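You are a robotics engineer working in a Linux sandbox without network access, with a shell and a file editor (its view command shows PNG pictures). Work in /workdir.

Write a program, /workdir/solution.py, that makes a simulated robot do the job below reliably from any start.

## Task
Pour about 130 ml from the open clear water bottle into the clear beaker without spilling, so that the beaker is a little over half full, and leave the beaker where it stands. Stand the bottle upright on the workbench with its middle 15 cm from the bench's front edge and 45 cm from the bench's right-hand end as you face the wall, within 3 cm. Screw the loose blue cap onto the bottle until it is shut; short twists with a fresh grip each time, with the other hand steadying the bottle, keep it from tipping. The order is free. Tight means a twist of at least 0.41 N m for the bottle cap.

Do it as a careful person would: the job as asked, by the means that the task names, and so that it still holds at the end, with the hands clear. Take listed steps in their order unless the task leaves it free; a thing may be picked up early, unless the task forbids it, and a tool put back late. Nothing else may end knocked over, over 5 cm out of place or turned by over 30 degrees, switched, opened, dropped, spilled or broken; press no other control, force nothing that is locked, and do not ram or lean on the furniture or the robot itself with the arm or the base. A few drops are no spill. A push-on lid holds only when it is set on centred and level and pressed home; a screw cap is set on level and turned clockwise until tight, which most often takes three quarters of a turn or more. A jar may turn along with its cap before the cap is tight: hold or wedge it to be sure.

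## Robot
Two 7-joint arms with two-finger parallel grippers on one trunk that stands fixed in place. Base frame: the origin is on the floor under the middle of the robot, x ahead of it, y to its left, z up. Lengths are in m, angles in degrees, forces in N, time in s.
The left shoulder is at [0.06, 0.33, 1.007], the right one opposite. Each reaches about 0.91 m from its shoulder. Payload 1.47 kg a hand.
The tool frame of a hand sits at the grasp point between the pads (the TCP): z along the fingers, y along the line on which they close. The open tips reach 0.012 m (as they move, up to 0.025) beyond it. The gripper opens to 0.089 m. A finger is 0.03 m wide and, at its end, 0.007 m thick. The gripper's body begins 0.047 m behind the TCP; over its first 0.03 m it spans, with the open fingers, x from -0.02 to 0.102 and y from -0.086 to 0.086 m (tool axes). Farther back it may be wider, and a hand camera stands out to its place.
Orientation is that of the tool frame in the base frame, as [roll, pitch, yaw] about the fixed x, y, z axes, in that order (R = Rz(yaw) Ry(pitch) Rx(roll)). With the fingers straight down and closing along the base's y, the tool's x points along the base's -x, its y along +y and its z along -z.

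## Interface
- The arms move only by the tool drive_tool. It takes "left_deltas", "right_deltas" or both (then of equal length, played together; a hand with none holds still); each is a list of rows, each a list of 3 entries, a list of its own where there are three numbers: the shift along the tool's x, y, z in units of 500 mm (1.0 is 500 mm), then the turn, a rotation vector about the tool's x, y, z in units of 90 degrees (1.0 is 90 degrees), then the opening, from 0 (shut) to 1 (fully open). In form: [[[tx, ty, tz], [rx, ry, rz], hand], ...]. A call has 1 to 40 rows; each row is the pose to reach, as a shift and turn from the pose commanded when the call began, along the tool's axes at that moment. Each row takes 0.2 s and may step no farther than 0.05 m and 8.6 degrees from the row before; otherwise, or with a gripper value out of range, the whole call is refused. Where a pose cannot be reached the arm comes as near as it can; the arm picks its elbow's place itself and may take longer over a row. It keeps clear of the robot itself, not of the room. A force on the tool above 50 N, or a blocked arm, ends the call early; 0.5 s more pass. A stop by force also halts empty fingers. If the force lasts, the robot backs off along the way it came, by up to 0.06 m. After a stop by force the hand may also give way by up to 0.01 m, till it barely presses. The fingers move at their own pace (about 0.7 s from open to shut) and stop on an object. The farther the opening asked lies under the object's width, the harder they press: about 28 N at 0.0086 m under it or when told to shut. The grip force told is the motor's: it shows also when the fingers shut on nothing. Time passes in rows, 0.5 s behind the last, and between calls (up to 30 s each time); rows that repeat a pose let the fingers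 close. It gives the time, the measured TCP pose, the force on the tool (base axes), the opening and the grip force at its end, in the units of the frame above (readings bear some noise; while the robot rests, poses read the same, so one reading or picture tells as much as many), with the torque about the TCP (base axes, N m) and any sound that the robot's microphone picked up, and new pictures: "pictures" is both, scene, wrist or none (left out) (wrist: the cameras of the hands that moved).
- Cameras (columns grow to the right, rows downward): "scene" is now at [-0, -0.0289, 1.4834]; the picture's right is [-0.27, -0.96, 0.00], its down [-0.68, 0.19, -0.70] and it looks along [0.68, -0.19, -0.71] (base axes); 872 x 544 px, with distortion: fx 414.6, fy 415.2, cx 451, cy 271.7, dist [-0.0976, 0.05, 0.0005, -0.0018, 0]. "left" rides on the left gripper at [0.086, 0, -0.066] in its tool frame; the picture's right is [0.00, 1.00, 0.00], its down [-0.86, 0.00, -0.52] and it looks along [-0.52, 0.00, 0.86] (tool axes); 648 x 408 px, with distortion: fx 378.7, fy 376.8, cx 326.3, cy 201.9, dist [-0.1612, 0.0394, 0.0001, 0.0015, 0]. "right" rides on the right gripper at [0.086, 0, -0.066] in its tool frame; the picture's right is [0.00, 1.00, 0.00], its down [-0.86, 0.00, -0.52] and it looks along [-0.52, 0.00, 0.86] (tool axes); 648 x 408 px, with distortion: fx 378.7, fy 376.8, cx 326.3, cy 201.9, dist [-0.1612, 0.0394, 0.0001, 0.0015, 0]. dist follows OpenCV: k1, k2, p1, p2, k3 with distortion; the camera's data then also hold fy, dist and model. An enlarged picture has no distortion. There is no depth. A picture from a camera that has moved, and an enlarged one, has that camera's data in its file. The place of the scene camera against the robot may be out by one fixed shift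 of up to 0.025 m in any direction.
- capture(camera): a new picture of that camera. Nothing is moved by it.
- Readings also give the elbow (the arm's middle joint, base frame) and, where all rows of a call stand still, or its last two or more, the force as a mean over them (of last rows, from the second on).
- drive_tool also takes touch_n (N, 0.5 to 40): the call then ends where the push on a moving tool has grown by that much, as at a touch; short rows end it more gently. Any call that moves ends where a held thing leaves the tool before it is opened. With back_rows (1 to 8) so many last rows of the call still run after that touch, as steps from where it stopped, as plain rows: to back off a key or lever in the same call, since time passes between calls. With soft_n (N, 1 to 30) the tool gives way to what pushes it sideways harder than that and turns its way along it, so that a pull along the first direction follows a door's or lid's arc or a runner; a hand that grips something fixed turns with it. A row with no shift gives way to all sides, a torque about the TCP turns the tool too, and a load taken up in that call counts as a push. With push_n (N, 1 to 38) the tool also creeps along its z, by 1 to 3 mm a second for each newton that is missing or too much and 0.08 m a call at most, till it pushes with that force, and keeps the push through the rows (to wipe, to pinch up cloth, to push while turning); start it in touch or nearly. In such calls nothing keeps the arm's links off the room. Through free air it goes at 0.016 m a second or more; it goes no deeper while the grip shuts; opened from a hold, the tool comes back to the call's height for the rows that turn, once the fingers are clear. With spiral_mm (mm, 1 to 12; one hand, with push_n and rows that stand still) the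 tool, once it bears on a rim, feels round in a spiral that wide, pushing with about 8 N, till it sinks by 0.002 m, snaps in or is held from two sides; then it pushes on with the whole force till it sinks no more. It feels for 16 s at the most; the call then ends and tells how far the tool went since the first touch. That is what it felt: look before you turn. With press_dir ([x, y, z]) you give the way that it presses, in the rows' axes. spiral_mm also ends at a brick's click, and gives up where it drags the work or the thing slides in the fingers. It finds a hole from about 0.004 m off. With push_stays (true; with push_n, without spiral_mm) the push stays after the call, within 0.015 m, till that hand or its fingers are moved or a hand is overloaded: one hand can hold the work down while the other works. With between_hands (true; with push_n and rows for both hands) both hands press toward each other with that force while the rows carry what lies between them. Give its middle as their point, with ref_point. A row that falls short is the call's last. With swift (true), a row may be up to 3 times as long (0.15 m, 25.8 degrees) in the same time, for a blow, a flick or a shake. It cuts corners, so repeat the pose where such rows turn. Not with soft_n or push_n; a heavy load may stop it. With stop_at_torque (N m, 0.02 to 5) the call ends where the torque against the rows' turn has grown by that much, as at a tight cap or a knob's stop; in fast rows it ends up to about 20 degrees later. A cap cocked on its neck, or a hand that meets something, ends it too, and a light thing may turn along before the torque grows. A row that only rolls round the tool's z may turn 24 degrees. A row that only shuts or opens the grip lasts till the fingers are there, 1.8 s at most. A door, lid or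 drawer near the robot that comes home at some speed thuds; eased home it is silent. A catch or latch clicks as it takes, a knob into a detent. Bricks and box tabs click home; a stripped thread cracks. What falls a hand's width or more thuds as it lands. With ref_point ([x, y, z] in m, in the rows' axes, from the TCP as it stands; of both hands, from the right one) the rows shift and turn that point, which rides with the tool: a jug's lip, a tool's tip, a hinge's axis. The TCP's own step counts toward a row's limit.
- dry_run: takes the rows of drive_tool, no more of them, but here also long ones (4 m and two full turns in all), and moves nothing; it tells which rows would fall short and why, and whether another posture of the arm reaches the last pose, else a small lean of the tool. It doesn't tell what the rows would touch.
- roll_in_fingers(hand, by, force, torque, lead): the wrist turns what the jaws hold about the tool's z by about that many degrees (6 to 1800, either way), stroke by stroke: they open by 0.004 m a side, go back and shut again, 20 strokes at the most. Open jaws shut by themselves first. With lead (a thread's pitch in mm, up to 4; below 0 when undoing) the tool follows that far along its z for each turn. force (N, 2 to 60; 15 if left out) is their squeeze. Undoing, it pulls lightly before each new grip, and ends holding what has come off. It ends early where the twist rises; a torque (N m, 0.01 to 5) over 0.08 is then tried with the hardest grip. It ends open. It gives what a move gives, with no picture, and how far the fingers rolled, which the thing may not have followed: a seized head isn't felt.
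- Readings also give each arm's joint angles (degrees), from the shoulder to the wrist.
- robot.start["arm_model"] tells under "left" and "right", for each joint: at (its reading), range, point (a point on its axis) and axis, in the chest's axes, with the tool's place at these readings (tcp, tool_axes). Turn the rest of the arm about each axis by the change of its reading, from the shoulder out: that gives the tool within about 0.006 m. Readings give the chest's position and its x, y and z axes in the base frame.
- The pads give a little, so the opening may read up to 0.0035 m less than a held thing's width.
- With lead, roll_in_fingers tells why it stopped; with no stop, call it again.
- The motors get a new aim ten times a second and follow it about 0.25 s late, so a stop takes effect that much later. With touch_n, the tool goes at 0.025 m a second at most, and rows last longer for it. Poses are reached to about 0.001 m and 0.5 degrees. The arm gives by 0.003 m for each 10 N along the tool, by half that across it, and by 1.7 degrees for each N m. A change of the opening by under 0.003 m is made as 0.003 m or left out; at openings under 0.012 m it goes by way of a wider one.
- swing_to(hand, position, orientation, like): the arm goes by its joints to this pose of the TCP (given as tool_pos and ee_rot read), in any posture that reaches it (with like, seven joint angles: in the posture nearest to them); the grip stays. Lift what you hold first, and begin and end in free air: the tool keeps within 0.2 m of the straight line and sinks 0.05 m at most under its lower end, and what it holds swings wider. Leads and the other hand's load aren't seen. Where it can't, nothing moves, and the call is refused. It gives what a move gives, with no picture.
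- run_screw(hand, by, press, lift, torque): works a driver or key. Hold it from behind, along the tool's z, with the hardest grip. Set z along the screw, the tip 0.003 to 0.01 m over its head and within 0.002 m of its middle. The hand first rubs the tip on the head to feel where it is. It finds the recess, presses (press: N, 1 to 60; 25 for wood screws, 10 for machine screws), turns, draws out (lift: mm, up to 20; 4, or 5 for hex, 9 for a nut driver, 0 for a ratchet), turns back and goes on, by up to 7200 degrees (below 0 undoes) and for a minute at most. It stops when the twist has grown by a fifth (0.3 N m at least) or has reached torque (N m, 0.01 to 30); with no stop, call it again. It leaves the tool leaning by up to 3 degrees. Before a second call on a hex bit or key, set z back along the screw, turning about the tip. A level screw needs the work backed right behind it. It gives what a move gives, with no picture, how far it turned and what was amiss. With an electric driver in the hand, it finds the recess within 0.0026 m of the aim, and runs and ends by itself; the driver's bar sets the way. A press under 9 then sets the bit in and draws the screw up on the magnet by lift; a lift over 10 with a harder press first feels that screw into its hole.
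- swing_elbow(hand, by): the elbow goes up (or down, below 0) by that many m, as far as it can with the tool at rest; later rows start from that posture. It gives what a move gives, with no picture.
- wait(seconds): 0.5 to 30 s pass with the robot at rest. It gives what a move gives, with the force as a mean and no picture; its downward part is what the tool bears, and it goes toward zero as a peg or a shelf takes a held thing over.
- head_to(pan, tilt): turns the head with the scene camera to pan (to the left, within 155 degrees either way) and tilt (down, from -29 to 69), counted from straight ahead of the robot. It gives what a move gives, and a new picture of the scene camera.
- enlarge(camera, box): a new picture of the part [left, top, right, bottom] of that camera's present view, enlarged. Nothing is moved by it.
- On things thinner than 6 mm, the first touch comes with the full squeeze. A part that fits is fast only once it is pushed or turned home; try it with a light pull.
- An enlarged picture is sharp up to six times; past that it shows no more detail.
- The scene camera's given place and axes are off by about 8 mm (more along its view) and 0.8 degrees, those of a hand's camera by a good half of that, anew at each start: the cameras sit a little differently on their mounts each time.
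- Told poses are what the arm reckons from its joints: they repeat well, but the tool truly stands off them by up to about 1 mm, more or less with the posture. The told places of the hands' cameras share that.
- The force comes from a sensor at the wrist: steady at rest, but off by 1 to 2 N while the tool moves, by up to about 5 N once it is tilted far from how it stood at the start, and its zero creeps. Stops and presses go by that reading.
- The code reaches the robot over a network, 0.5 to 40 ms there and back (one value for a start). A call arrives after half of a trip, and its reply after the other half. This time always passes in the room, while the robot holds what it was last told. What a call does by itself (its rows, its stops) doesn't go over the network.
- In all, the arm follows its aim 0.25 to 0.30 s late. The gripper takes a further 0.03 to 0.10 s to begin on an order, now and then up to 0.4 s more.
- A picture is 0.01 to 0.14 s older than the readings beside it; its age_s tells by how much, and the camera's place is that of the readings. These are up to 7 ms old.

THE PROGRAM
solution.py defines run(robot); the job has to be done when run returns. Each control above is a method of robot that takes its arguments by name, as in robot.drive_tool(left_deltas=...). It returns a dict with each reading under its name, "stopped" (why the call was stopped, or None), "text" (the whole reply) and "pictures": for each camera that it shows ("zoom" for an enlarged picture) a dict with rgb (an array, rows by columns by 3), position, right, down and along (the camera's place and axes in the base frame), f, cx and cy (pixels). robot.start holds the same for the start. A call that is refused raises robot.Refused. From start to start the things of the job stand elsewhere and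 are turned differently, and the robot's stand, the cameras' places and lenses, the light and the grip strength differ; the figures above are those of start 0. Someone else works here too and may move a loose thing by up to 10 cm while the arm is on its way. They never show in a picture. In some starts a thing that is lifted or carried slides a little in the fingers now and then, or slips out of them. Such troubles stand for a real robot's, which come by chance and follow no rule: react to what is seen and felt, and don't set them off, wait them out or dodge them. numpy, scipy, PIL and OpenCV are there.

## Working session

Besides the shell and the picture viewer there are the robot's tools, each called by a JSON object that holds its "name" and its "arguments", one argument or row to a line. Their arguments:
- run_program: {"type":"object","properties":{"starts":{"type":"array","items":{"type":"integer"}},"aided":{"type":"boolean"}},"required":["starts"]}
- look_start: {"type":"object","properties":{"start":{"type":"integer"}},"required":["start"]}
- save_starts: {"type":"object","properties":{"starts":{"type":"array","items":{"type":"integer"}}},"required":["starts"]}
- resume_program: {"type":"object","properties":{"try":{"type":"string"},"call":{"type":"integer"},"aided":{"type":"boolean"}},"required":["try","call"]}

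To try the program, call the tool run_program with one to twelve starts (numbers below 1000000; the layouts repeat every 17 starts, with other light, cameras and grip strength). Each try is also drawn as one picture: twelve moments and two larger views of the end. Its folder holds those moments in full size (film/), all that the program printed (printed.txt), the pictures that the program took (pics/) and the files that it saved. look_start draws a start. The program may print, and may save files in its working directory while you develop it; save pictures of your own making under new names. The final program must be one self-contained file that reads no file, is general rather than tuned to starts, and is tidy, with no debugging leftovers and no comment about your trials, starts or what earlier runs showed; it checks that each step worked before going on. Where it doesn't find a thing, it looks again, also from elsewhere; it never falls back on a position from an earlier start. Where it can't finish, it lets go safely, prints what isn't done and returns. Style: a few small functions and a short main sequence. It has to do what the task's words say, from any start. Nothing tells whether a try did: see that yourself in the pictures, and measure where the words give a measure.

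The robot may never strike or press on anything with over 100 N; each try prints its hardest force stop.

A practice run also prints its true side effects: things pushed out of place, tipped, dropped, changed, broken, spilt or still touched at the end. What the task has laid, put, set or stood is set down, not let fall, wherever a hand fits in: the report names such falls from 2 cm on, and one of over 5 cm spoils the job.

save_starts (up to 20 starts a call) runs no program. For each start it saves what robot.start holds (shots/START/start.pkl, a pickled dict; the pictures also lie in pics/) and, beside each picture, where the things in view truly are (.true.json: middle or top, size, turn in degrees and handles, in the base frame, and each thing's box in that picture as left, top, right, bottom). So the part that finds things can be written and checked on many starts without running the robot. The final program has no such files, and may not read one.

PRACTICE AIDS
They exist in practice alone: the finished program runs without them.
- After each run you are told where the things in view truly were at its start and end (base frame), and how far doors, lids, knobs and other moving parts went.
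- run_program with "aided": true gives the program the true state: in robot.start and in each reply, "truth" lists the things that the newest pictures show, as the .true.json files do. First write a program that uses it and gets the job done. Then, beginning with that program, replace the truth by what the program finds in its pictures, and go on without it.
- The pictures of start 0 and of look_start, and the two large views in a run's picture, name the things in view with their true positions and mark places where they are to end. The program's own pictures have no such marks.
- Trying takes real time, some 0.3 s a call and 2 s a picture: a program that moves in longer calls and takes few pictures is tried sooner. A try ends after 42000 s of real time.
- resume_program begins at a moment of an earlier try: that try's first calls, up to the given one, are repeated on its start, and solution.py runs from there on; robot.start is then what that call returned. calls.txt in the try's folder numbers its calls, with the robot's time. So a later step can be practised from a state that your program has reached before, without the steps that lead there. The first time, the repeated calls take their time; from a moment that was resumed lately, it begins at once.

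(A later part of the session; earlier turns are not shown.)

```bash
cd /workdir/dev; ls; wc -l p[0-9]_*.py; cat p1_head.py
```

```text
base.py
build.sh
bundle.py
devlib.py
ed.py
fin.py
final_a.py
final_b.py
fingers_dev.py
hooks.py
kin.py
lastzoom.py
mk.py
mkres.py
mont.py
mounts.json
mp.py
mq.py
newsol.py
old15
old24
p1_head.py
p2_vision.py
p3_find.py
p4_rig.py
p5_job.py
p6_cap.py
prof.py
s_survey.py
s_test.py
seq.py
sol_012.py
sumlog.py
t_bk.py
t_bk2.py
t_bk3.py
t_cap.py
t_curves.py
t_find.py
t_hold.py
t_inv.py
t_mount.py
t_pose.py
t_reach.py
t_read.py
t_resume_read.py
t_scale.py
t_share.py
t_side.py
t_slide.py
t_st.py
t_stand.py
t_stand2.py
t_way.py
truth.py
unwrap.py
x_dump.py
x_far.py
x_far2.py
x_flip.py
x_moved.py
x_probe.py
x_resume.py
x_short.py
   94 p1_head.py
  152 p2_vision.py
  194 p3_find.py
  131 p4_rig.py
  369 p5_job.py
  259 p6_cap.py
 1199 total
"""Pour water from the bottle into the beaker, cap the bottle and stand it at its place.

The right hand holds the bottle from the side. The left hand watches the pour and handles the cap.
Lengths are in metres, angles in degrees, volumes in millilitres.
"""
import warnings
from contextlib import suppress

import cv2
import numpy as np
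from scipy.ndimage import gaussian_filter1d, label, map_coordinates, maximum_filter
from scipy.optimize import least_squares
from scipy.spatial.transform import Rotation

warnings.filterwarnings("ignore", message="Gimbal lock")

# The job.
POUR_ML = 130.0
GOAL_FROM_FRONT, GOAL_FROM_END = 0.15, 0.45
TWIST = 0.58                    # N m
LEAST_TURN = 150                # a cap that is tight sooner than this sits askew

# The things, as (radius, height) of upright cylinders.
CAP = (0.017, 0.016)
RING = (0.017, 0.0016)          # the blue collar on the bottle's neck
CAPPED = (0.017, 0.0208)        # the collar and the shut cap over it
BEAKER = (0.0328, 0.085)
BEAKER_BORE, BEAKER_ZERO = 0.0304, 0.0092       # the inner radius, and the height at which its scale begins
RING_HEIGHT = 0.1702
BOTTLE_HEIGHT = 0.188
BOTTLE_PROFILE = ([0.0, 0.008, 0.127, 0.166, 0.169, 0.188], [0.027, 0.033, 0.033, 0.015, 0.0135, 0.0135])
FIRST_TILT, DRY_TILT = 71.0, 90.0       # water begins to run somewhere between these
TILT_STEP, ML_PER_DEGREE = 1.4, 18.5    # the largest step of a pour, and what a degree more lets out
BENCH_HEIGHT, BENCH_THICKNESS = 0.85, 0.04

# The robot.
SHOULDER = {"left": np.array([0.06, 0.33, 1.007]), "right": np.array([0.06, -0.33, 1.007])}
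CAMERA_PLACE = np.array([0.0862, 0.0, -0.0663])
CAMERA_AXES = np.array([[0.0, -0.8555, -0.5178], [1.0, 0.0, 0.0], [0.0, -0.5178, 0.8555]])
LOWER_FINGER = np.array([[0.015, -0.042, 0.0], [0.02, -0.074, -0.04], [-0.01, -0.086, -0.05]])
UP = np.array([0.0, 0.0, 1.0])
REST = {"left": np.array([0.42, 0.42, 1.20]), "right": np.array([0.48, -0.15, 1.14])}
POSTURE = {"left": [0, 10, 0, 90, 0, 80, 100], "right": [30, 10, 5, 135, -150, 55, 150]}
TURNING_YAW = -255              # the left hand's yaw while it turns the cap over

# Heights of the tool over a thing's foot.
HIGH_GRIP, LOW_GRIP, CAP_GRIP = 0.112, 0.075, 0.026
SLID_GRIP = 0.145               # the farthest that the bottle can slide and still be held
OVER_BEAKER = SLID_GRIP + BEAKER[1] + 0.01


class Failed(Exception):
    """A step that could not be done."""


class OutOfReach(Failed):
    """A hand came only near the pose that it was sent to."""


# ---------------------------------------------------------------- geometry

def turn(vector):
    return Rotation.from_rotvec(vector, degrees=True).as_matrix()


def unit(vector):
    return vector / np.linalg.norm(vector, axis=-1, keepdims=True)


def heading(yaw):
    return np.stack([np.cos(np.radians(yaw)), np.sin(np.radians(yaw)), np.zeros_like(yaw)], -1)


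def bearing(origin, point):
    return np.degrees(np.arctan2(point[1] - origin[1], point[0] - origin[0]))


def apart(a, b):
    return np.linalg.norm((np.asarray(a) - b)[..., :2], axis=-1)


def angle_between(axes, others):
    return np.degrees(Rotation.from_matrix(axes.T @ others).magnitude())


def sideways(yaw, tilt=0.0, pitch=0.0):
    """Fingers level along yaw, camera on top; tilt tips a held bottle to the left."""
    level = np.array([[0.0, 0.0, 1.0], [0.0, -1.0, 0.0], [1.0, 0.0, 0.0]])
    return turn(UP * yaw) @ turn([0, pitch, 0]) @ level @ turn(UP * -tilt)


def downward(yaw, lean=0.0):
    """Fingers down, camera looking along yaw; lean swings the fingers toward yaw."""
    return turn(UP * yaw) @ turn([0, -lean, 0]) @ np.diag([-1.0, 1.0, -1.0])
```

```bash
cd /workdir/dev; sed -i 's|^LOWER_FINGER = .*|LOWER_FINGER = np.array([[0.015, -0.042, 0.0], [0.02, -0.074, -0.04], [-0.01, -0.086, -0.05]])     # its outer corners|' p1_head.py; cat p[0-9]_*.py > ../solution.py; cp ../solution.py final_c.py; python -c "import ast;ast.parse(open('../solution.py').read())"; awk 'length>120' ../solution.py; md5sum ../solution.py; cat p2_vision.py p3_find.py p4_rig.py
```

```text
0966de19f73c1069dc4ae066272f9b2f  ../solution.py


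# ---------------------------------------------------------------- pictures

class View:
    """A picture with its camera's place and axes (columns: right, down, along)."""

    def __init__(self, picture, place, axes):
        self.rgb = picture["rgb"].astype(np.float32)
        self.place, self.axes = place, axes
        self.focal = np.array([picture["f"], picture.get("fy", picture["f"])])
        self.centre = np.array([picture["cx"], picture["cy"]])
        self.dist = np.array(picture.get("dist", np.zeros(5)), float)
        self.size = np.array(self.rgb.shape[1::-1])

    def project(self, points):
        local = (np.asarray(points) - self.place) @ self.axes
        depth = np.maximum(local[..., 2], 1e-3)
        x, y = np.clip(local[..., 0] / depth, -3, 3), np.clip(local[..., 1] / depth, -3, 3)
        k1, k2, p1, p2, k3 = self.dist
        r2 = x * x + y * y
        gain = 1 + r2 * (k1 + r2 * (k2 + r2 * k3))
        bent = np.stack([x * gain + 2 * p1 * x * y + p2 * (r2 + 2 * x * x),
                         y * gain + 2 * p2 * x * y + p1 * (r2 + 2 * y * y)], -1)
        return self.centre + self.focal * bent

    def shows(self, pixels, margin=0):
        return np.all((pixels >= margin) & (pixels <= self.size - 1 - margin), axis=-1)

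    def scale(self, point):
        """Pixels per metre at a point."""
        return self.focal[0] / max((point - self.place) @ self.axes[:, 2], 0.02)

    def smooth(self, sigma=0.8):
        return cv2.GaussianBlur(self.rgb, (0, 0), sigma)

    def colours(self, points):
        """The logarithms of red, green and blue where the points appear."""
        pixels = self.project(points)
        return np.stack([sample(plane, pixels) for plane in cv2.split(np.log(self.smooth(1.5) + 8))], -1)

    def coolness(self):
        """Low on wood, higher on glass and water, whatever the light."""
        rgb = self.smooth() + 8
        return np.log(rgb[..., 2] / rgb[..., 0])

    def lightness(self):
        return np.log(self.smooth().mean(2) + 8)

    def blueness(self):
        rgb = self.smooth()
        return (rgb[..., 2] - np.maximum(rgb[..., 0], rgb[..., 1])) / (rgb[..., 2] + 25)

    def blue_excess(self):
        rgb = self.smooth()
        return (rgb[..., 2] - (rgb[..., 0] + rgb[..., 1]) / 2) / 255


def sample(image, pixels):
    return map_coordinates(image, [pixels[..., 1], pixels[..., 0]], order=1, mode="nearest")


def cylinder_outline(eye, foot, radius, height, frame=np.eye(3), count=24):
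    """Points on the outline of cylinders as seen from eye, and the same points moved outward."""
    local = (eye - foot) @ frame
    facing = np.arctan2(local[..., 1], local[..., 0])[..., None]
    half = np.arccos(np.clip(radius / np.hypot(local[..., 0], local[..., 1]), 0, 0.999))[..., None]
    steps = np.linspace(-0.96, 0.96, count)
    near, far = facing + half * steps, facing + np.pi + (np.pi - half) * steps
    above = local[..., 2:]
    arcs = [(np.where(above > 0, near, far), 0 * steps, -1),
            (np.where(above > height, far, near), 0 * steps + height, 1)]
    wall = np.linspace(0.08, 0.92, max(2, int(count * height / radius / 3))) * height
    arcs += [(facing + side * half + 0 * wall, wall, 0) for side in (-1, 1)]
    points, moved = [], []
    for angle, z, rise in arcs:
        radial = np.stack([np.cos(angle), np.sin(angle), 0 * angle], -1)
        point = radius * radial + z[:, None] * UP
        tangent = np.cross(UP, radial) if rise else UP + 0 * radial
        normal = unit(np.cross(tangent, point - local[..., None, :]))
        normal *= np.sign(np.sum(normal * (point - UP * height / 2), -1, keepdims=True))
        points.append(point)
        moved.append(point + 0.001 * normal)
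    return tuple(np.concatenate(p, -2) @ frame.T + foot[..., None, :] for p in (points, moved))


def fit_outline(view, image, outline, spread, reaches, contrast):
    """Pull a model's outline onto edges where the image falls outward by at least contrast.

    outline(change) gives the outline's points and the same points moved outward; spread is
    how large each part of the change may be. Returns the change and the share that matched.
    """
    change = np.zeros(len(spread))
    for reach in reaches:
        points, outer = (view.project(p) for p in outline(change))
        normals = unit(outer - points)
        steps = np.arange(-reach - 3, reach + 3.1, 0.5)
        profile = sample(image, points[:, None] + steps[:, None] * normals[:, None])
        fall = -gaussian_filter1d(profile, 2.0, axis=1, order=1) * 7
        best = 6 + np.argmax((fall * np.exp(-0.4 * (steps / reach) ** 2))[:, 6:-6], 1)
        before, peak, after = (fall[np.arange(len(best)), best + k] for k in (-1, 0, 1))
        nudge = np.clip(0.5 * (before - after) / np.minimum(before - 2 * peak + after, -1e-6), -1, 1)
        edges = points + (steps[best] + 0.5 * nudge)[:, None] * normals
        good = (peak > contrast) & view.shows(edges, 2)
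        if good.sum() < 8:
            return change, 0.0

        def misses(guess):
            return np.sum((view.project(outline(guess)[0]) - edges) * normals, 1)[good]

        def costs(scaled):
            miss = misses(scaled * spread)
            return np.append(miss / (1 + (miss / (0.25 * reach)) ** 2) ** 0.35, 0.7 * scaled)

        change = least_squares(costs, change / spread, max_nfev=12).x * spread
    return change, np.sum(np.abs(misses(change)) < 0.5 * reaches[-1]) / len(points)


def finger_outline(half_opening):
    """The open fingers' outline in the tool frame, and the same points moved outward."""
    edges = [((0.015, 0.0072, 0.009), (0.015, 0.0072, -0.002), (0, 1, 0)),
             ((0.015, 0.0083, -0.006), (0.015, 0.0083, -0.016), (0, 1, 0)),
             ((0.0145, 0.003, 0.0108), (0.0145, 0.006, 0.0108), (0, 0, 1)),
             ((0.009, 0.0, 0.0104), (-0.011, 0.0, 0.0104), (0, 0, 1)),
             ((-0.014, 0.0, 0.006), (-0.014, 0.0, -0.004), (-1, 0, 0))]
    points, outer = [], []
    for side in (-1, 1):
        for start, end, outward in edges:
            line = (np.linspace(start, end, 10) + [0, half_opening, 0]) * [1, side, 1]
            normal = np.cross(line[-1] - line[0], line - CAMERA_PLACE)
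            normal *= np.sign(normal @ (np.array(outward) * [1, side, 1]))[:, None]
            points.append(line)
            outer.append(line + 0.001 * unit(normal))
    return np.concatenate(points), np.concatenate(outer)


def fit_mount(picture, opening):
    """A hand camera's true place and axes in the tool frame, from where it sees the fingers."""
    view = View(picture, CAMERA_PLACE, CAMERA_AXES)
    dark = -np.sqrt(view.smooth().max(2))
    model = np.array(finger_outline(opening / 2))
    shifts = np.mgrid[-12:13, -12:13, -12:13].reshape(3, -1).T * 0.001
    points, outer = (view.project(p[::2] - shifts[:, None]) for p in model)
    across = 3 * unit(outer - points)
    fall = np.clip(sample(dark, points - across) - sample(dark, points + across), -1, 2.5)
    shift = shifts[np.argmax(fall.mean(1))]

    def outline(change):
        return (model - CAMERA_PLACE - shift - change[:3]) @ turn(change[3:]) + CAMERA_PLACE

    change, share = fit_outline(view, dark, outline, np.array([0.005] * 3 + [0.2] * 3), (5, 3, 2), 0.6)
    return CAMERA_PLACE + shift + change[:3], turn(change[3:]) @ CAMERA_AXES, share


# ---------------------------------------------------------------- finding things

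DISC = [(0, 0.015, 1), (0.021, 0.026, -1.5)]
HOOP = [(0, 0.010, -0.7), (0.0135, 0.0175, 1), (0.020, 0.026, -0.7)]


def grid(centre, half, step):
    """Level points about centre, out to half (one length, or one each for x and y)."""
    x, y = (np.arange(-h, h + step / 2, step) for h in np.broadcast_to(half, 2))
    return centre + np.stack(np.meshgrid(x, y, [0.0], indexing="ij"), -1)[:, :, 0]


def peaks(score, points, least, size, count=4):
    rows, cols = np.nonzero((score == maximum_filter(score, size)) & (score > least))
    order = np.argsort(-score[rows, cols])[:count]
    return points[rows[order], cols[order]]


def fit_cylinder(view, image, foot, shape, contrast, rise, frame=np.eye(3), reach=0.005):
    """Refine a cylinder's foot; rise is how unsure its height is. Also gives the share matched."""
    wide = max(4.0, reach * view.scale(foot))
    spread = np.array([0.01, 0.01, rise])
    change, share = fit_outline(
        view, image, lambda change: cylinder_outline(view.place, foot + change, *shape, frame),
        spread, (wide, max(3.0, wide / 2), max(3.0, wide / 4)), contrast)
    return foot + change, share


def blue_tops(view, centre, half, bands):
    """Likely middles of blue rounds at centre's height; bands (from, to, weight) say how blue they are."""
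    step = 0.001
    tops = grid(centre, np.add(half, 0.03), step)
    pixels = view.project(tops)
    blue = np.clip(sample(view.blueness(), pixels), 0, 0.35) * view.shows(pixels)
    radius = np.hypot(*np.mgrid[-26:27, -26:27]) * step
    masks = [((radius >= low) & (radius < high), weight) for low, high, weight in bands]
    score = cv2.filter2D(blue, -1, sum(mask * weight / mask.sum() for mask, weight in masks))
    return peaks(score, tops, 0.035, 25)


def find_bottle(view, centre, half, rise=0.002, capped=False):
    """The bottle's foot, from its blue collar or its cap."""
    shape, bands = (CAPPED, DISC) if capped else (RING, HOOP)
    for top in blue_tops(view, centre + UP * (RING_HEIGHT + shape[1]), half, bands):
        ring, share = fit_cylinder(view, view.blue_excess(), top - UP * shape[1], shape, 0.04, rise)
        if share > 0.55:
            return ring - UP * RING_HEIGHT
    return None


def fit_cap(view, blue, spot, axis, rise):
    """How well a cap with that axis fits at about spot, and the point under its middle."""
    height = CAP[1] / 2 if axis[2] else CAP[0]
    frame = np.eye(3) if axis[2] else np.column_stack([UP, np.cross(axis, UP), axis])
    middle = spot + (view.place - spot) * (height - CAP[1] / 2) / (view.place - spot)[2]
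    foot, share = fit_cylinder(view, blue, middle - axis * CAP[1] / 2, CAP, 0.04, rise, frame)
    middle = foot + axis * CAP[1] / 2
    outline = cylinder_outline(view.place, foot, *CAP, frame)[0]
    inside = middle + np.array([0.1, 0.45, 0.8])[:, None, None] * (outline - middle)
    return share * np.mean(sample(view.blueness(), view.project(inside)) > 0.15) ** 2, middle - UP * height, axis


def find_cap(view, centre, half, rise):
    """The point under the cap's middle, and its axis: up, down if it lies open side up, or level."""
    blue = view.blue_excess()
    for spot in blue_tops(view, centre + UP * CAP[1] / 2, half, DISC):
        fits = [fit_cap(view, blue, spot, UP, rise)]
        if 0.1 < fits[0][0] < 0.85:
            fits += [fit_cap(view, blue, spot, axis, rise) for axis in heading(np.arange(0.0, 180, 15))]
        share, foot, axis = max(fits, key=lambda fit: fit[0])
        if share > 0.6:
            circle = heading(bearing(view.place, foot) + np.linspace(-110, 110, 45))
            inner, rim = (view.colours(foot + UP * CAP[1] + radius * circle)[:, 2] for radius in (0.011, 0.0152))
            return foot, -UP if axis[2] and np.median(inner - rim) < -0.2 else axis
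    return None


def find_held(view, foot, frame, shape, slides, least=0.0):
    """The foot of a blue thing in the fingers, which may have slid from foot by one of slides."""
    blue = view.blue_excess()
    points, outer = cylinder_outline(view.place, foot + slides, *shape, frame, 12)
    within, beyond = (view.project(points + step * (outer - points)) for step in (-0.8, 0.8))
    score = (np.clip(sample(blue, within) - sample(blue, beyond), -0.1, 0.1) * view.shows(beyond)).mean(-1)
    if score.max() < least:
        return None
    foot, share = fit_cylinder(view, blue, foot + slides[score.argmax()], shape, 0.03, 0.01, frame, 0.0015)
    return foot if share > 0.25 else None


def beaker_match(view, cool, light, feet, count):
    """How well beakers at these feet match: a cool line for a rim, a cool inside, and dark walls."""
    def across(image, rise, shape, steps):
        points, outer = cylinder_outline(view.place, feet + UP * rise, *shape, count=count)
        pixels = [view.project(points + step * (outer - points)) for step in steps]
        return [sample(image, p) * view.shows(pixels[-1]) for p in pixels]

    within, on, beyond = across(cool, BEAKER[1], (BEAKER[0], 0.0001), (-2.2, 0, 2.2))
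    rim = np.clip(on - 0.7 * np.maximum(within, beyond) - 0.3 * np.minimum(within, beyond), -0.03, 0.08)
    mouth = np.clip(within - beyond, -0.03, 0.05)[..., count:2 * count]
    within, beyond = across(cool, 0.006, (0.029, 0.07), (-2.5, 2.5))
    inside = np.delete(np.clip(within - beyond, -0.04, 0.1), np.s_[count:2 * count], -1)
    within, on, beyond = across(light, 0.01, (BEAKER_BORE, 0.065), (-4.5, 0, 4.5))
    walls = np.clip(np.minimum(within, beyond) - on, -0.04, 0.08)[..., 2 * count:]
    return rim.mean(-1) + 0.4 * mouth.mean(-1) + 0.6 * inside.mean(-1) + 0.4 * walls.mean(-1)


def find_beaker(view, centre, half, bottle=None, least=0.078):
    """The beaker's foot: glass is less warm in colour than what lies behind it."""
    images = view.coolness(), view.lightness()
    feet = grid(centre, half, 0.003)
    score = beaker_match(view, *(cv2.GaussianBlur(i, (0, 0), 0.0007 * view.scale(centre)) for i in images), feet, 10)
    if bottle is not None:
        body = view.project(bottle + np.linspace(0.02, 0.16, 15)[:, None] * UP)
        gap = np.linalg.norm(view.project(feet + UP * 0.04)[:, :, None] - body, axis=-1).min(-1)
        score[gap < 0.025 * view.scale(bottle)] = 0
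    best, found = least, None
    for foot in peaks(score, feet, 0.03, 9, 3):
        for reach, step in ((0.018, 0.001), (0.0015, 0.0003)):
            near = grid(foot, reach, step).reshape(-1, 3)
            match = beaker_match(view, *images, near, 24)
            foot = near[match.argmax()]
        if match.max() > best:
            best, found = match.max(), foot
    return found


def beaker_stands(view, foot):
    match = beaker_match(view, view.coolness(), view.lightness(), foot, 24)
    return match > 0.045


def fit_edge(points, axis):
    """The straight run among boundary points that lies across an axis, as (offset, slope)."""
    across, along = points[:, axis], points[:, 1 - axis]
    best = np.zeros(len(points), bool)
    for slope in np.linspace(-0.25, 0.25, 51):
        offsets = across - slope * along
        close = np.abs(offsets[:, None] - offsets) < 0.004
        if len(points) and close.sum(1).max() > best.sum():
            best = close[close.sum(1).argmax()]
    return np.polyfit(along[best], across[best], 1)[::-1] if best.sum() >= 30 else None


def find_corner(view, centre, half):
    """The bench top's front right corner and the front edge's direction to the left."""
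    points = grid(centre, half, 0.003)
    pixels = view.project(points)
    seen = view.shows(pixels, 3)
    cool = cv2.GaussianBlur(sample(view.coolness(), pixels), (0, 0), 1.0)
    if seen.sum() < 1000:
        return None
    wood, grey = np.percentile(cool[seen], [8, 85])
    warm = seen & (cool < (wood + grey) / 2)
    light = sample(view.smooth()[..., 0], pixels)
    parts, count = label(warm & (light > 0.3 * np.percentile(light[warm], 75)))
    if grey - wood < 0.3 or not count:
        return None
    bench = parts == np.argmax(np.bincount(parts.ravel())[1:]) + 1
    lines = []
    for axis in (0, 1):
        mask, visible, places = (np.swapaxes(a, 0, axis) for a in (bench, seen, points))
        first, run = mask.argmax(0), np.arange(mask.shape[1])
        rim = places[first, run][(first > 0) & visible[first - 1, run]]
        if len(rim) and view.place[axis] < np.median(rim[:, axis]):
            rim += (rim - view.place) * BENCH_THICKNESS / (view.place[2] - centre[2])
        lines.append(fit_edge(rim, axis))
    if lines[0] is None or lines[1] is None:
        return None
    (front, skew), (end, lean) = lines
    x, y = np.linalg.solve([[1, -skew], [-lean, 1]], [front, end])
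    return np.array([x, y, centre[2]]), unit(np.array([skew, 1.0, 0.0]))


def read_beaker(before, now, foot):
    """Millilitres in the beaker, if a surface shows that was not there before.

    The surface's near edge is a dark line, and beyond its far edge the picture has not changed.
    """
    amounts = np.arange(2.0, 185.0, 0.5)
    middles = foot + (BEAKER_ZERO + amounts * 1e-6 / (np.pi * BEAKER_BORE ** 2))[:, None, None] * UP
    arc = (BEAKER_BORE + 0.0007) * heading(bearing(now.place, foot) + np.linspace(-60, 60, 41))
    beside = np.outer([-0.041, -0.038, 0.038, 0.041], np.cross(unit(arc[20]), UP)) + middles[::10]
    steps = np.array([-0.001, 0.001])[:, None, None, None] * UP
    near, far, light = ([view.colours(points) for view in (before, now)]
                        for points in (middles - arc + steps, middles + arc + 1.5 * steps, beside))
    old_line, line = (np.median((below - above).mean(-1), -1) for below, above in near)
    exposure = np.median(light[1] - light[0], (0, 1))
    below, above = np.median(np.linalg.norm(far[1] - far[0] - exposure, axis=-1), -1).clip(0, 0.2)
    edges = gaussian_filter1d([np.minimum(line, 0.15) - old_line.clip(0, 0.15), below - above], 3)
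    close = np.abs(amounts - amounts[maximum_filter(edges, (1, 25)).sum(0).argmax()]) < 12
    found, strengths = amounts[close][edges[:, close].argmax(1)], edges[:, close].max(1).clip(0)
    return np.average(found, weights=strengths) if strengths.sum() > 0.13 else None


# ---------------------------------------------------------------- the robot

class Rig:
    """The robot's calls in base-frame terms, with its latest readings."""

    def __init__(self, robot):
        self.robot = robot
        self.troubles = (Failed, ValueError, robot.Refused)
        self.now = dict(robot.start)
        self.lenses = dict(robot.start["pictures"])
        self.opening = {hand: 1.0 for hand in SHOULDER}
        self.mount = {hand: (CAMERA_PLACE, CAMERA_AXES) for hand in SHOULDER}
        self.head_error = np.zeros(3)

    def call(self, name, **arguments):
        reply = getattr(self.robot, name)(**arguments)
        self.now.update(reply)
        return reply

    def pose(self, hand):
        angles = Rotation.from_euler("xyz", self.now[hand + "_ee_rot"], degrees=True)
        return np.array(self.now[hand + "_tool_pos"]), angles.as_matrix()

    def width(self, hand):
        return self.now[hand + "_grip_width"]

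    def rows(self, hand, poses):
        place, axes = self.pose(hand)
        return {hand + "_deltas": [[(axes.T @ (p - place) / 0.5).tolist(),
                                    (Rotation.from_matrix(axes.T @ a).as_rotvec(degrees=True) / 90).tolist(),
                                    float(self.opening[hand])] for p, a in poses]}

    def reaches(self, hand, *poses):
        return "fall short" not in self.robot.dry_run(**self.rows(hand, poses))["text"]

    def drive(self, hand, poses, **options):
        """Play one row for each pose; returns why it stopped, if it did."""
        return self.call("drive_tool", **self.rows(hand, poses), **options)["stopped"]

    def is_near(self, hand, pose, distance, angle):
        place, axes = self.pose(hand)
        return np.linalg.norm(place - pose[0]) < distance and angle_between(axes, pose[1]) < angle

    def follow(self, hand, poses):
        """Play the poses, and make sure that the hand comes along."""
        for first in range(0, len(poses), 40):
            rows = poses[first:first + 40]
            stopped = self.drive(hand, rows)
            if not (stopped or self.is_near(hand, rows[-1], 0.005, 3)) and self.is_near(hand, rows[-1], 0.04, 7):
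                stopped = self.drive(hand, rows[-1:] * 3)
            if stopped:
                raise Failed(f"the {hand} hand was {stopped}")
            if not self.is_near(hand, rows[-1], 0.005, 3):
                raise OutOfReach(f"the {hand} hand did not reach its pose")

    def move(self, hand, place, axes=None, speed=0.16):
        """A straight, eased move at no more than speed (m/s), with a moment to settle at its end."""
        start, start_axes = self.pose(hand)
        spin = Rotation.from_matrix(start_axes.T @ (start_axes if axes is None else axes)).as_rotvec(degrees=True)
        seconds = max(np.linalg.norm(place - start) / speed, np.linalg.norm(spin) / 35)
        shares = [*eased(seconds), 1.0, 1.0]
        self.follow(hand, [(start + s * (place - start), start_axes @ turn(s * spin)) for s in shares])

    def shift(self, hand, by, speed=0.16):
        self.move(hand, self.pose(hand)[0] + by, speed=speed)

    def lower(self, hand, lowest, force):
        """Go down until something bears the hand; False if nothing does before that height."""
        place, axes = self.pose(hand)
        for _ in range(3):
            start = self.pose(hand)[0][2]
            heights = np.linspace(start, lowest, int(np.clip((start - lowest) / 0.003, 3, 40)))[1:]
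            if not self.drive(hand, [(np.append(place[:2], z), axes) for z in heights], touch_n=force):
                return False
            if start - self.pose(hand)[0][2] < 0.002:
                break
        return True

    def grip(self, hand, opening):
        self.opening[hand] = opening
        self.drive(hand, [self.pose(hand)] * 2)

    def swing(self, hand, axes):
        """Go by the joints to the hand's resting place, or near it, in the arm's working posture."""
        angles = Rotation.from_matrix(axes).as_euler("xyz", degrees=True).tolist()
        for aside in ([0, 0, 0], [0.04, -0.06, 0.03], [0.04, 0.06, 0.03], [-0.02, -0.12, 0.06]):
            place = (REST[hand] + aside).tolist()
            with suppress(self.robot.Refused):
                reply = self.call("swing_to", hand=hand, position=place, orientation=angles, like=POSTURE[hand])
                if not reply["stopped"]:
                    return
        raise Failed(f"the {hand} arm found no way to its working posture")

    def turn_head(self, pan, tilt):
        self.lenses["scene"] = self.call("head_to", pan=pan, tilt=tilt)["pictures"]["scene"]

    def placed(self, camera, picture, axes=None):
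        told = np.column_stack([picture["right"], picture["down"], picture["along"]])
        if camera == "scene":
            return View(picture, picture["position"] - self.head_error, told)
        axes = told @ CAMERA_AXES.T if axes is None else axes
        return View(picture, self.pose(camera)[0] + axes @ self.mount[camera][0], axes @ self.mount[camera][1])

    def view(self, camera, centre=None, half=None):
        """A new picture; given a box in the room (centre, half sizes), enlarged on that."""
        if centre is not None:
            whole = self.placed(camera, self.lenses[camera], None if camera == "scene" else self.pose(camera)[1])
            pixels = whole.project(centre + np.mgrid[-1:2, -1:2, -1:2].reshape(3, -1).T * half)
            low, high = np.maximum(pixels.min(0), 0), np.minimum(pixels.max(0), whole.size)
            if np.all(high - low > 20) and np.all(high - low < 0.8 * whole.size):
                box = [int(v) for v in (*low, *high)]
                return self.placed(camera, self.call("enlarge", camera=camera, box=box)["pictures"]["zoom"])
        return self.placed(camera, self.call("capture", camera=camera)["pictures"][camera])

    def calibrate(self, hand):
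        """Find how the hand's camera really sits, from the open fingers in two pictures."""
        picture = self.call("capture", camera=hand)["pictures"][hand]
        brightest = dict(picture, rgb=np.maximum(picture["rgb"], self.lenses[hand]["rgb"]))
        place, axes, share = fit_mount(brightest, self.width(hand))
        self.lenses[hand] = brightest
        if share > 0.6:
            self.mount[hand] = place, axes
        return share > 0.6


def eased(seconds):
    """Shares of a way, one for each row, that start and end gently."""
    steps = np.linspace(0, 1, max(2, int(np.ceil(1.5 * seconds / 0.2))) + 1)[1:]
    return steps - 0.5 * np.sin(2 * np.pi * steps) / (2 * np.pi)
```

```bash
cd /workdir/dev; cat p5_job.py
```

```text
# ---------------------------------------------------------------- looking round

class Job:
    """What is known of the bench and the things on it (their feet), and how far the work has come."""

    def __init__(self):
        self.corner = self.along = None
        self.bottle = self.beaker = self.cap = None
        self.ring = None            # the held bottle's collar, in the right tool's frame
        self.holding = set()
        self.poured = 0.0           # the latest reading of the level
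        self.tilt = FIRST_TILT + 2 * TILT_STEP      # the tilt up to which no more water runs
        self.last_tilts = []        # the tilts at which, by each reading, the pour will be complete
        self.capped = False         # whether the cap is on the neck, tight or not
        self.twisted = 0.0          # how far it has been turned there

    def place(self, from_front, from_end):
        """A point on the bench top, measured from its front edge and its right-hand end."""
        return self.corner + from_front * np.cross(self.along, UP) + from_end * self.along


def first_found(findings, name):
    found = next((finding for finding in findings if finding is not None), None)
    if found is None:
        raise Failed(f"the {name} was not found")
    return found


def move_left(rig, place, axes, speed=0.16):
    """Move the left hand, taking a wide turn by way of the middle of its wrist's range."""
    start, start_axes = rig.pose("left")
    if angle_between(start_axes, axes) > 140:
        rig.move("left", (start + place) / 2, downward(-170), speed)
    rig.move("left", place, axes, speed)


def rest(rig, hand):
    """Up as far as the arm can, then to the hand's resting place."""
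    rise, axes = BENCH_HEIGHT + 0.25 - rig.pose(hand)[0][2], downward(-60) if hand == "left" else sideways(-5)
    if rise > 0.05:
        with suppress(OutOfReach):
            rig.shift(hand, UP * rise)
    try:
        if hand == "left":
            move_left(rig, REST[hand], axes)
        else:
            rig.move(hand, REST[hand], axes)
    except OutOfReach:
        rig.swing(hand, axes)


def left_reaches(rig, place, axes):
    """Whether the left hand gets to a pose, with a little to spare."""
    return rig.reaches("left", (place + 0.01 * unit(place - SHOULDER["left"]), axes))


def search(rig, job, find, name, stretches=(0.2, 0.55)):
    """Look over stretches of the bench's front with the head, then with the left hand from two sides."""
    def findings():
        for vantage in (None, (0.55, -50), (0.9, -80)):
            if vantage:
                rig.move("left", job.place(-0.05, vantage[0]) + UP * 0.33, downward(vantage[1], 20))
            for from_end in stretches:
                centre = job.place(0.17, from_end)
                view = rig.view("left" if vantage else "scene", centre + UP * 0.09, np.array([0.17, 0.23, 0.1]))
                yield find(view, centre, (0.18, 0.22))

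    try:
        return first_found(findings(), name)
    finally:
        if apart(rig.pose("left")[0], REST["left"]) > 0.02:
            rest(rig, "left")


def search_bottle(rig, job):
    return on_bench(job, search(rig, job, lambda *where: find_bottle(*where, 0.006, job.capped), "bottle"))


def search_beaker(rig, job):
    return on_bench(job, search(rig, job, lambda *where: find_beaker(*where, job.bottle), "beaker"))


def search_cap(rig, job):
    return on_bench(job, search(rig, job, lambda *where: find_cap(*where, 0.006), "cap", (0.55, 0.9, 0.2))[0])


def survey(rig, job):
    """Clear the head's view, calibrate the hand cameras, and find the bench and the things."""
    def from_head():
        for pan, tilt in ((-8, 42), (-25, 50), (10, 35)):
            rig.turn_head(pan, tilt)
            yield find_corner(rig.view("scene"), np.array([0.7, -0.15, BENCH_HEIGHT]), (0.4, 0.6))

    def from_hand():
        for offset, yaw in (([-0.08, 0.12, 0.30], -45), ([-0.12, 0.04, 0.33], -25), ([-0.1, 0.2, 0.33], -60)):
            rig.move("right", rough + offset, downward(yaw))
            rig.calibrate("right")
            yield find_corner(rig.view("right"), rough + [0.1, 0.1, 0], (0.25, 0.3))

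    rig.head_error = np.zeros(3)
    rig.swing("left", downward(-60))
    rig.move("right", np.array([0.38, -0.48, 1.15]), downward(-70))
    for hand in SHOULDER:
        rig.calibrate(hand)
    job.corner, job.along = rough, _ = first_found(from_head(), "bench's corner")
    job.bottle = search_bottle(rig, job)
    job.beaker, job.cap = search_beaker(rig, job), search_cap(rig, job)
    job.corner, job.along = first_found(from_hand(), "bench's corner")
    rig.head_error = rough - job.corner
    for foot in (job.bottle, job.beaker, job.cap):
        foot -= rig.head_error
    rig.swing("right", sideways(-5))


# ---------------------------------------------------------------- handling the bottle

def easy_yaw(foot):
    return bearing(SHOULDER["right"], foot) - 25


def pouring_grip(rig):
    """A grip far below the bottle's shoulder, with the collar just above the right camera's view."""
    return max(LOW_GRIP, RING_HEIGHT - rig.mount["right"][0][0] - 0.006)


def room(job, foot, yaw, height):
    """The gap between the beaker and the right hand on its way to a grip at that height."""
    ahead, aside = (job.beaker - foot) @ heading(yaw), abs((job.beaker - foot) @ heading(yaw + 90))
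    parts = [(-0.045, 0.052)] + ([(-0.03, 0.088), (0.015, 0.056)] if height < HIGH_GRIP else [])
    return min(np.hypot(max(ahead - front, 0), max(aside - side, 0)) for front, side in parts) - BEAKER[0]


def approach_yaw(rig, job, foot, height):
    """The most comfortable way to a bottle at foot that passes the beaker; None if there is none."""
    yaws = easy_yaw(foot) + np.array([0, -6, 6, -12, 12, -18, -24, -30])
    return next((yaw for yaw in yaws if room(job, foot, yaw, height) > 0.012
                 and rig.reaches("right", (foot + UP * height, sideways(yaw)))), None)


def look_at_bottle(rig, job, yaw, back, height):
    """Look again from a stand-off; True if the bottle and the beaker are about where they were."""
    rig.move("right", job.bottle - back * heading(yaw) + UP * height, sideways(yaw))
    view, before = rig.view("right"), np.array([job.bottle, job.beaker])
    bottle = find_bottle(view, job.bottle, 0.12, 0.003, job.capped)
    if bottle is None:
        rest(rig, "right")
        job.bottle = search_bottle(rig, job)
        return False
    job.bottle = on_bench(job, bottle)
    beaker = find_beaker(view, job.beaker, 0.12, job.bottle)
    job.beaker = job.beaker if beaker is None else beaker
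    return apart([job.bottle, job.beaker], before).max() < 0.02


def holds_bottle(rig):
    return 0.054 < rig.width("right") < 0.069


def take_bottle(rig, job, wanted=LOW_GRIP):
    """Grip the standing bottle from the side at the wanted height; high up if the beaker is too near."""
    for _ in range(5):
        if not look_at_bottle(rig, job, easy_yaw(job.bottle), 0.13, 0.23):
            continue
        ways = ((approach_yaw(rig, job, job.bottle, height), height) for height in (wanted, HIGH_GRIP))
        yaw, height = next((way for way in ways if way[0] is not None), (None, None))
        if yaw is None:
            raise Failed("the right hand has no way to the bottle")
        if look_at_bottle(rig, job, yaw, 0.065, 0.148):
            rig.move("right", job.bottle + UP * height, speed=0.1)
            rig.grip("right", 0.0)
            if not holds_bottle(rig):
                rig.grip("right", 1.0)
                raise Failed("the bottle was not between the fingers")
            job.holding.add("bottle")
            job.ring = np.array([RING_HEIGHT - height, 0.0, 0.0])
            return
    raise Failed("the bottle did not stay in one place")


def check_hold(rig, job):
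    """See how far the bottle has slid in the right hand: its collar then sinks into view."""
    place, axes = rig.pose("right")
    slides = np.mgrid[-0.07:0.006:0.001, 0:1, -0.016:0.017:0.002].reshape(3, -1).T @ axes.T
    ring = find_held(rig.view("right"), place + axes @ job.ring, axes[:, [1, 2, 0]], RING, slides, 0.05)
    if ring is not None:
        job.ring = axes.T @ (ring - place) * [1, 0, 1]
    if not holds_bottle(rig) or grip_height(job) > HIGH_GRIP + 0.003:
        raise Failed("the bottle slid too far in the fingers to be poured from")


def grip_height(job):
    return RING_HEIGHT - job.ring[0]


def on_bench(job, point):
    return point * [1, 1, 0] + UP * job.corner[2]


def carry(rig, job, foot, yaw):
    """Bring the held bottle upright over foot: just off the bench, unless the way closes in on the beaker."""
    place, axes = rig.pose("right")
    low = grip_height(job) + CAP[1] + 0.006
    way = zip(np.linspace(place, foot, 20), np.linspace(bearing([0, 0], axes[:, 2]), yaw, 20))
    gaps = np.array([[room(job, spot, angle, low), apart(spot, job.beaker) - 2 * BEAKER[0]] for spot, angle in way])
    near = np.any(gaps < np.minimum(0.015, gaps[0] - 0.002))
    height = max(OVER_BEAKER if near else low, place[2] - foot[2])
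    rig.move("right", on_bench(job, place) + UP * height, speed=0.06)
    rig.move("right", foot + UP * height, sideways(yaw), 0.12)


def set_down(rig, job):
    """Lower the bottle by feel, wherever in the fingers it may have slid to."""
    place = rig.pose("right")[0]
    job.bottle = on_bench(job, place)
    clear = max(SLID_GRIP, grip_height(job)) + 0.025
    if place[2] - job.bottle[2] > clear:
        rig.move("right", job.bottle + UP * clear, speed=0.08)
    if not rig.lower("right", job.bottle[2] + LOW_GRIP - 0.008, 4):
        raise Failed("the bottle did not meet the bench")


def release_bottle(rig, job):
    """Open, and back away to where the hand's camera sees the bottle."""
    job.holding.discard("bottle")
    rig.grip("right", 1.0)
    rig.shift("right", UP * 0.05 - 0.065 * rig.pose("right")[1][:, 2], 0.08)


def beside_beaker(job):
    """Where the bottle waits before and after the pour, and the right hand's yaw there."""
    yaw = easy_yaw(job.beaker - [0, 0.1, 0])
    return job.beaker - 0.13 * heading(yaw + 90), yaw


def move_bottle(rig, job, foot):
    if apart(rig.pose("right")[0], foot) > 0.008:
        yaw = approach_yaw(rig, job, foot, LOW_GRIP)
        carry(rig, job, foot, easy_yaw(foot) if yaw is None else yaw)
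    set_down(rig, job)


def work_spot(job):
    """A free place near the bench's front edge that the left hand reaches from above."""
    def clearance(spot):
        cap_away = job.capped or "cap" in job.holding
        return min(0.08, apart(job.beaker, spot) - 0.08, np.inf if cap_away else apart(job.cap, spot))

    ways = ((np.array([0, y, 0]) - job.corner) @ job.along for y in (0.2, 0.26, 0.14, 0.32))
    return max((job.place(0.05, from_end) for from_end in ways), key=clearance)


def regrip(rig, job, height):
    """Stand the bottle at the work spot and take a fresh grip on it."""
    move_bottle(rig, job, work_spot(job))
    release_bottle(rig, job)
    take_bottle(rig, job, height)
    if grip_height(job) > height + 0.001:
        raise Failed("the beaker leaves no room for a low grip")


# ---------------------------------------------------------------- pouring

def pouring_pose(job, yaw, tilt):
    """The lip over the beaker, as low as keeps the bottle and the lower finger off the beaker and the bench."""
    axes = sideways(yaw, tilt)
    z = np.linspace(0, BOTTLE_HEIGHT, 95)
    bottle = job.ring + np.stack([z - RING_HEIGHT, -np.interp(z, *BOTTLE_PROFILE), 0 * z], 1)
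    underside = np.vstack([LOWER_FINGER, bottle]) @ axes.T
    lip = underside[-1]
    beyond_rim = np.maximum(apart(underside, lip) - BEAKER[0] - 0.005, 0)
    floor = np.maximum(BEAKER[1] + 0.007 - 4 * beyond_rim, 0.012)
    return job.beaker - lip * [1, 1, 0] + UP * np.max(floor - underside[:, 2]), axes


def tip(rig, job, yaw, start, end, rows=4):
    """Tip the bottle about its lip, which is brought back over the beaker if it has slid."""
    off = rig.pose("right")[0] - pouring_pose(job, yaw, start)[0]
    poses = [pouring_pose(job, yaw, tilt) for tilt in np.linspace(start, end, rows + 1)[1:]]
    rig.follow("right", [(place + off * max(0, 0.6 - 0.35 * row), axes) for row, (place, axes) in enumerate(poses)])


def watch_beaker(rig, job, yaw):
    """Place the left camera across from the bottle's mouth, and find the beaker from there."""
    def watching(distance, elevation):
        axes = downward(yaw - 50, 59 - elevation)
        eye = job.beaker + UP * 0.045 - distance * (axes @ CAMERA_AXES)[:, 2]
        return eye - axes @ CAMERA_PLACE, axes

    for _ in range(4):
        poses = (watching(*way) for way in ((0.30, 42), (0.33, 38), (0.37, 33), (0.42, 28), (0.48, 24), (0.56, 21)))
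        rig.move("left", *first_found((pose for pose in poses if left_reaches(rig, *pose)), "way to the beaker"))
        seen = find_beaker(beaker_view(rig, job), job.beaker, 0.025, least=0.065)
        if seen is not None and apart(seen, job.beaker) < 0.02:
            job.beaker = seen
            return
        seen = find_beaker(rig.view("left"), job.beaker, 0.13)
        job.beaker = search_beaker(rig, job) if seen is None else seen
    raise Failed("the beaker did not stay in one place")


def beaker_view(rig, job):
    return rig.view("left", job.beaker + UP * 0.045, np.array([0.045, 0.045, 0.05]))


def read_level(rig, job, before):
    """The level in the beaker, if it shows; one that is far from the last has to be seen twice."""
    expected = job.poured
    for _ in range(3):
        view = beaker_view(rig, job)
        level = read_beaker(before, view, job.beaker)
        if level is None and not beaker_stands(view, job.beaker):
            raise Failed("the beaker is no longer at its place")
        if level is None or -10 < level - expected < 35:
            return level
        expected = level
        rig.call("wait", seconds=1)
    return None


def pour_by_eye(rig, job, yaw):
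    """Tip on in ever smaller steps, reading the level after each, until the amount is in the beaker."""
    tilt = job.tilt - 2 * TILT_STEP
    place, axes = pouring_pose(job, yaw, tilt - 15)
    rig.move("right", place + UP * 0.03, axes, 0.08)
    check_hold(rig, job)
    rig.move("right", *pouring_pose(job, yaw, tilt), 0.05)
    check_hold(rig, job)
    before = beaker_view(rig, job)
    while job.poured < POUR_ML - 4 and tilt < (np.median(job.last_tilts) + 0.5 if job.last_tilts else DRY_TILT):
        step = np.clip(max((POUR_ML - job.poured - 30) / 45, job.tilt - tilt), 0.15, TILT_STEP)
        tip(rig, job, yaw, tilt, tilt + step)
        tilt += step
        check_hold(rig, job)
        level = read_level(rig, job, before)
        if level is not None and abs(level - job.poured) > 1.5:
            job.poured, job.tilt = level, tilt
            job.last_tilts.append(tilt + (POUR_ML - level) / ML_PER_DEGREE)
    right_bottle(rig, job)
    job.poured = read_level(rig, job, before) or job.poured


def pour(rig, job):
    """Take the bottle to the beaker and pour; the bottle stays in the hand."""
    if job.poured >= POUR_ML - 4:
        return
    if "bottle" not in job.holding:
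        take_bottle(rig, job, pouring_grip(rig))
    if grip_height(job) > pouring_grip(rig) + 0.008:
        regrip(rig, job, pouring_grip(rig))
    foot, yaw = beside_beaker(job)
    carry(rig, job, foot, yaw)
    check_hold(rig, job)
    watch_beaker(rig, job, yaw)
    check_hold(rig, job)
    pour_by_eye(rig, job, yaw)
    rest(rig, "left")
    if job.poured < POUR_ML - 11:
        raise Failed(f"only about {job.poured:.0f} ml are to be seen in the beaker")


def right_bottle(rig, job):
    """Stop the flow over the beaker, then bring the bottle upright beside it."""
    axes = rig.pose("right")[1]
    yaw, tilt = bearing([0, 0], axes[:, 2]), np.degrees(np.arccos(np.clip(axes[2, 0], -1, 1)))
    if tilt > FIRST_TILT - 5:
        tip(rig, job, yaw, tilt, tilt - 20, 7)
    rig.move("right", beside_beaker(job)[0] + UP * OVER_BEAKER, sideways(yaw), 0.1)
```

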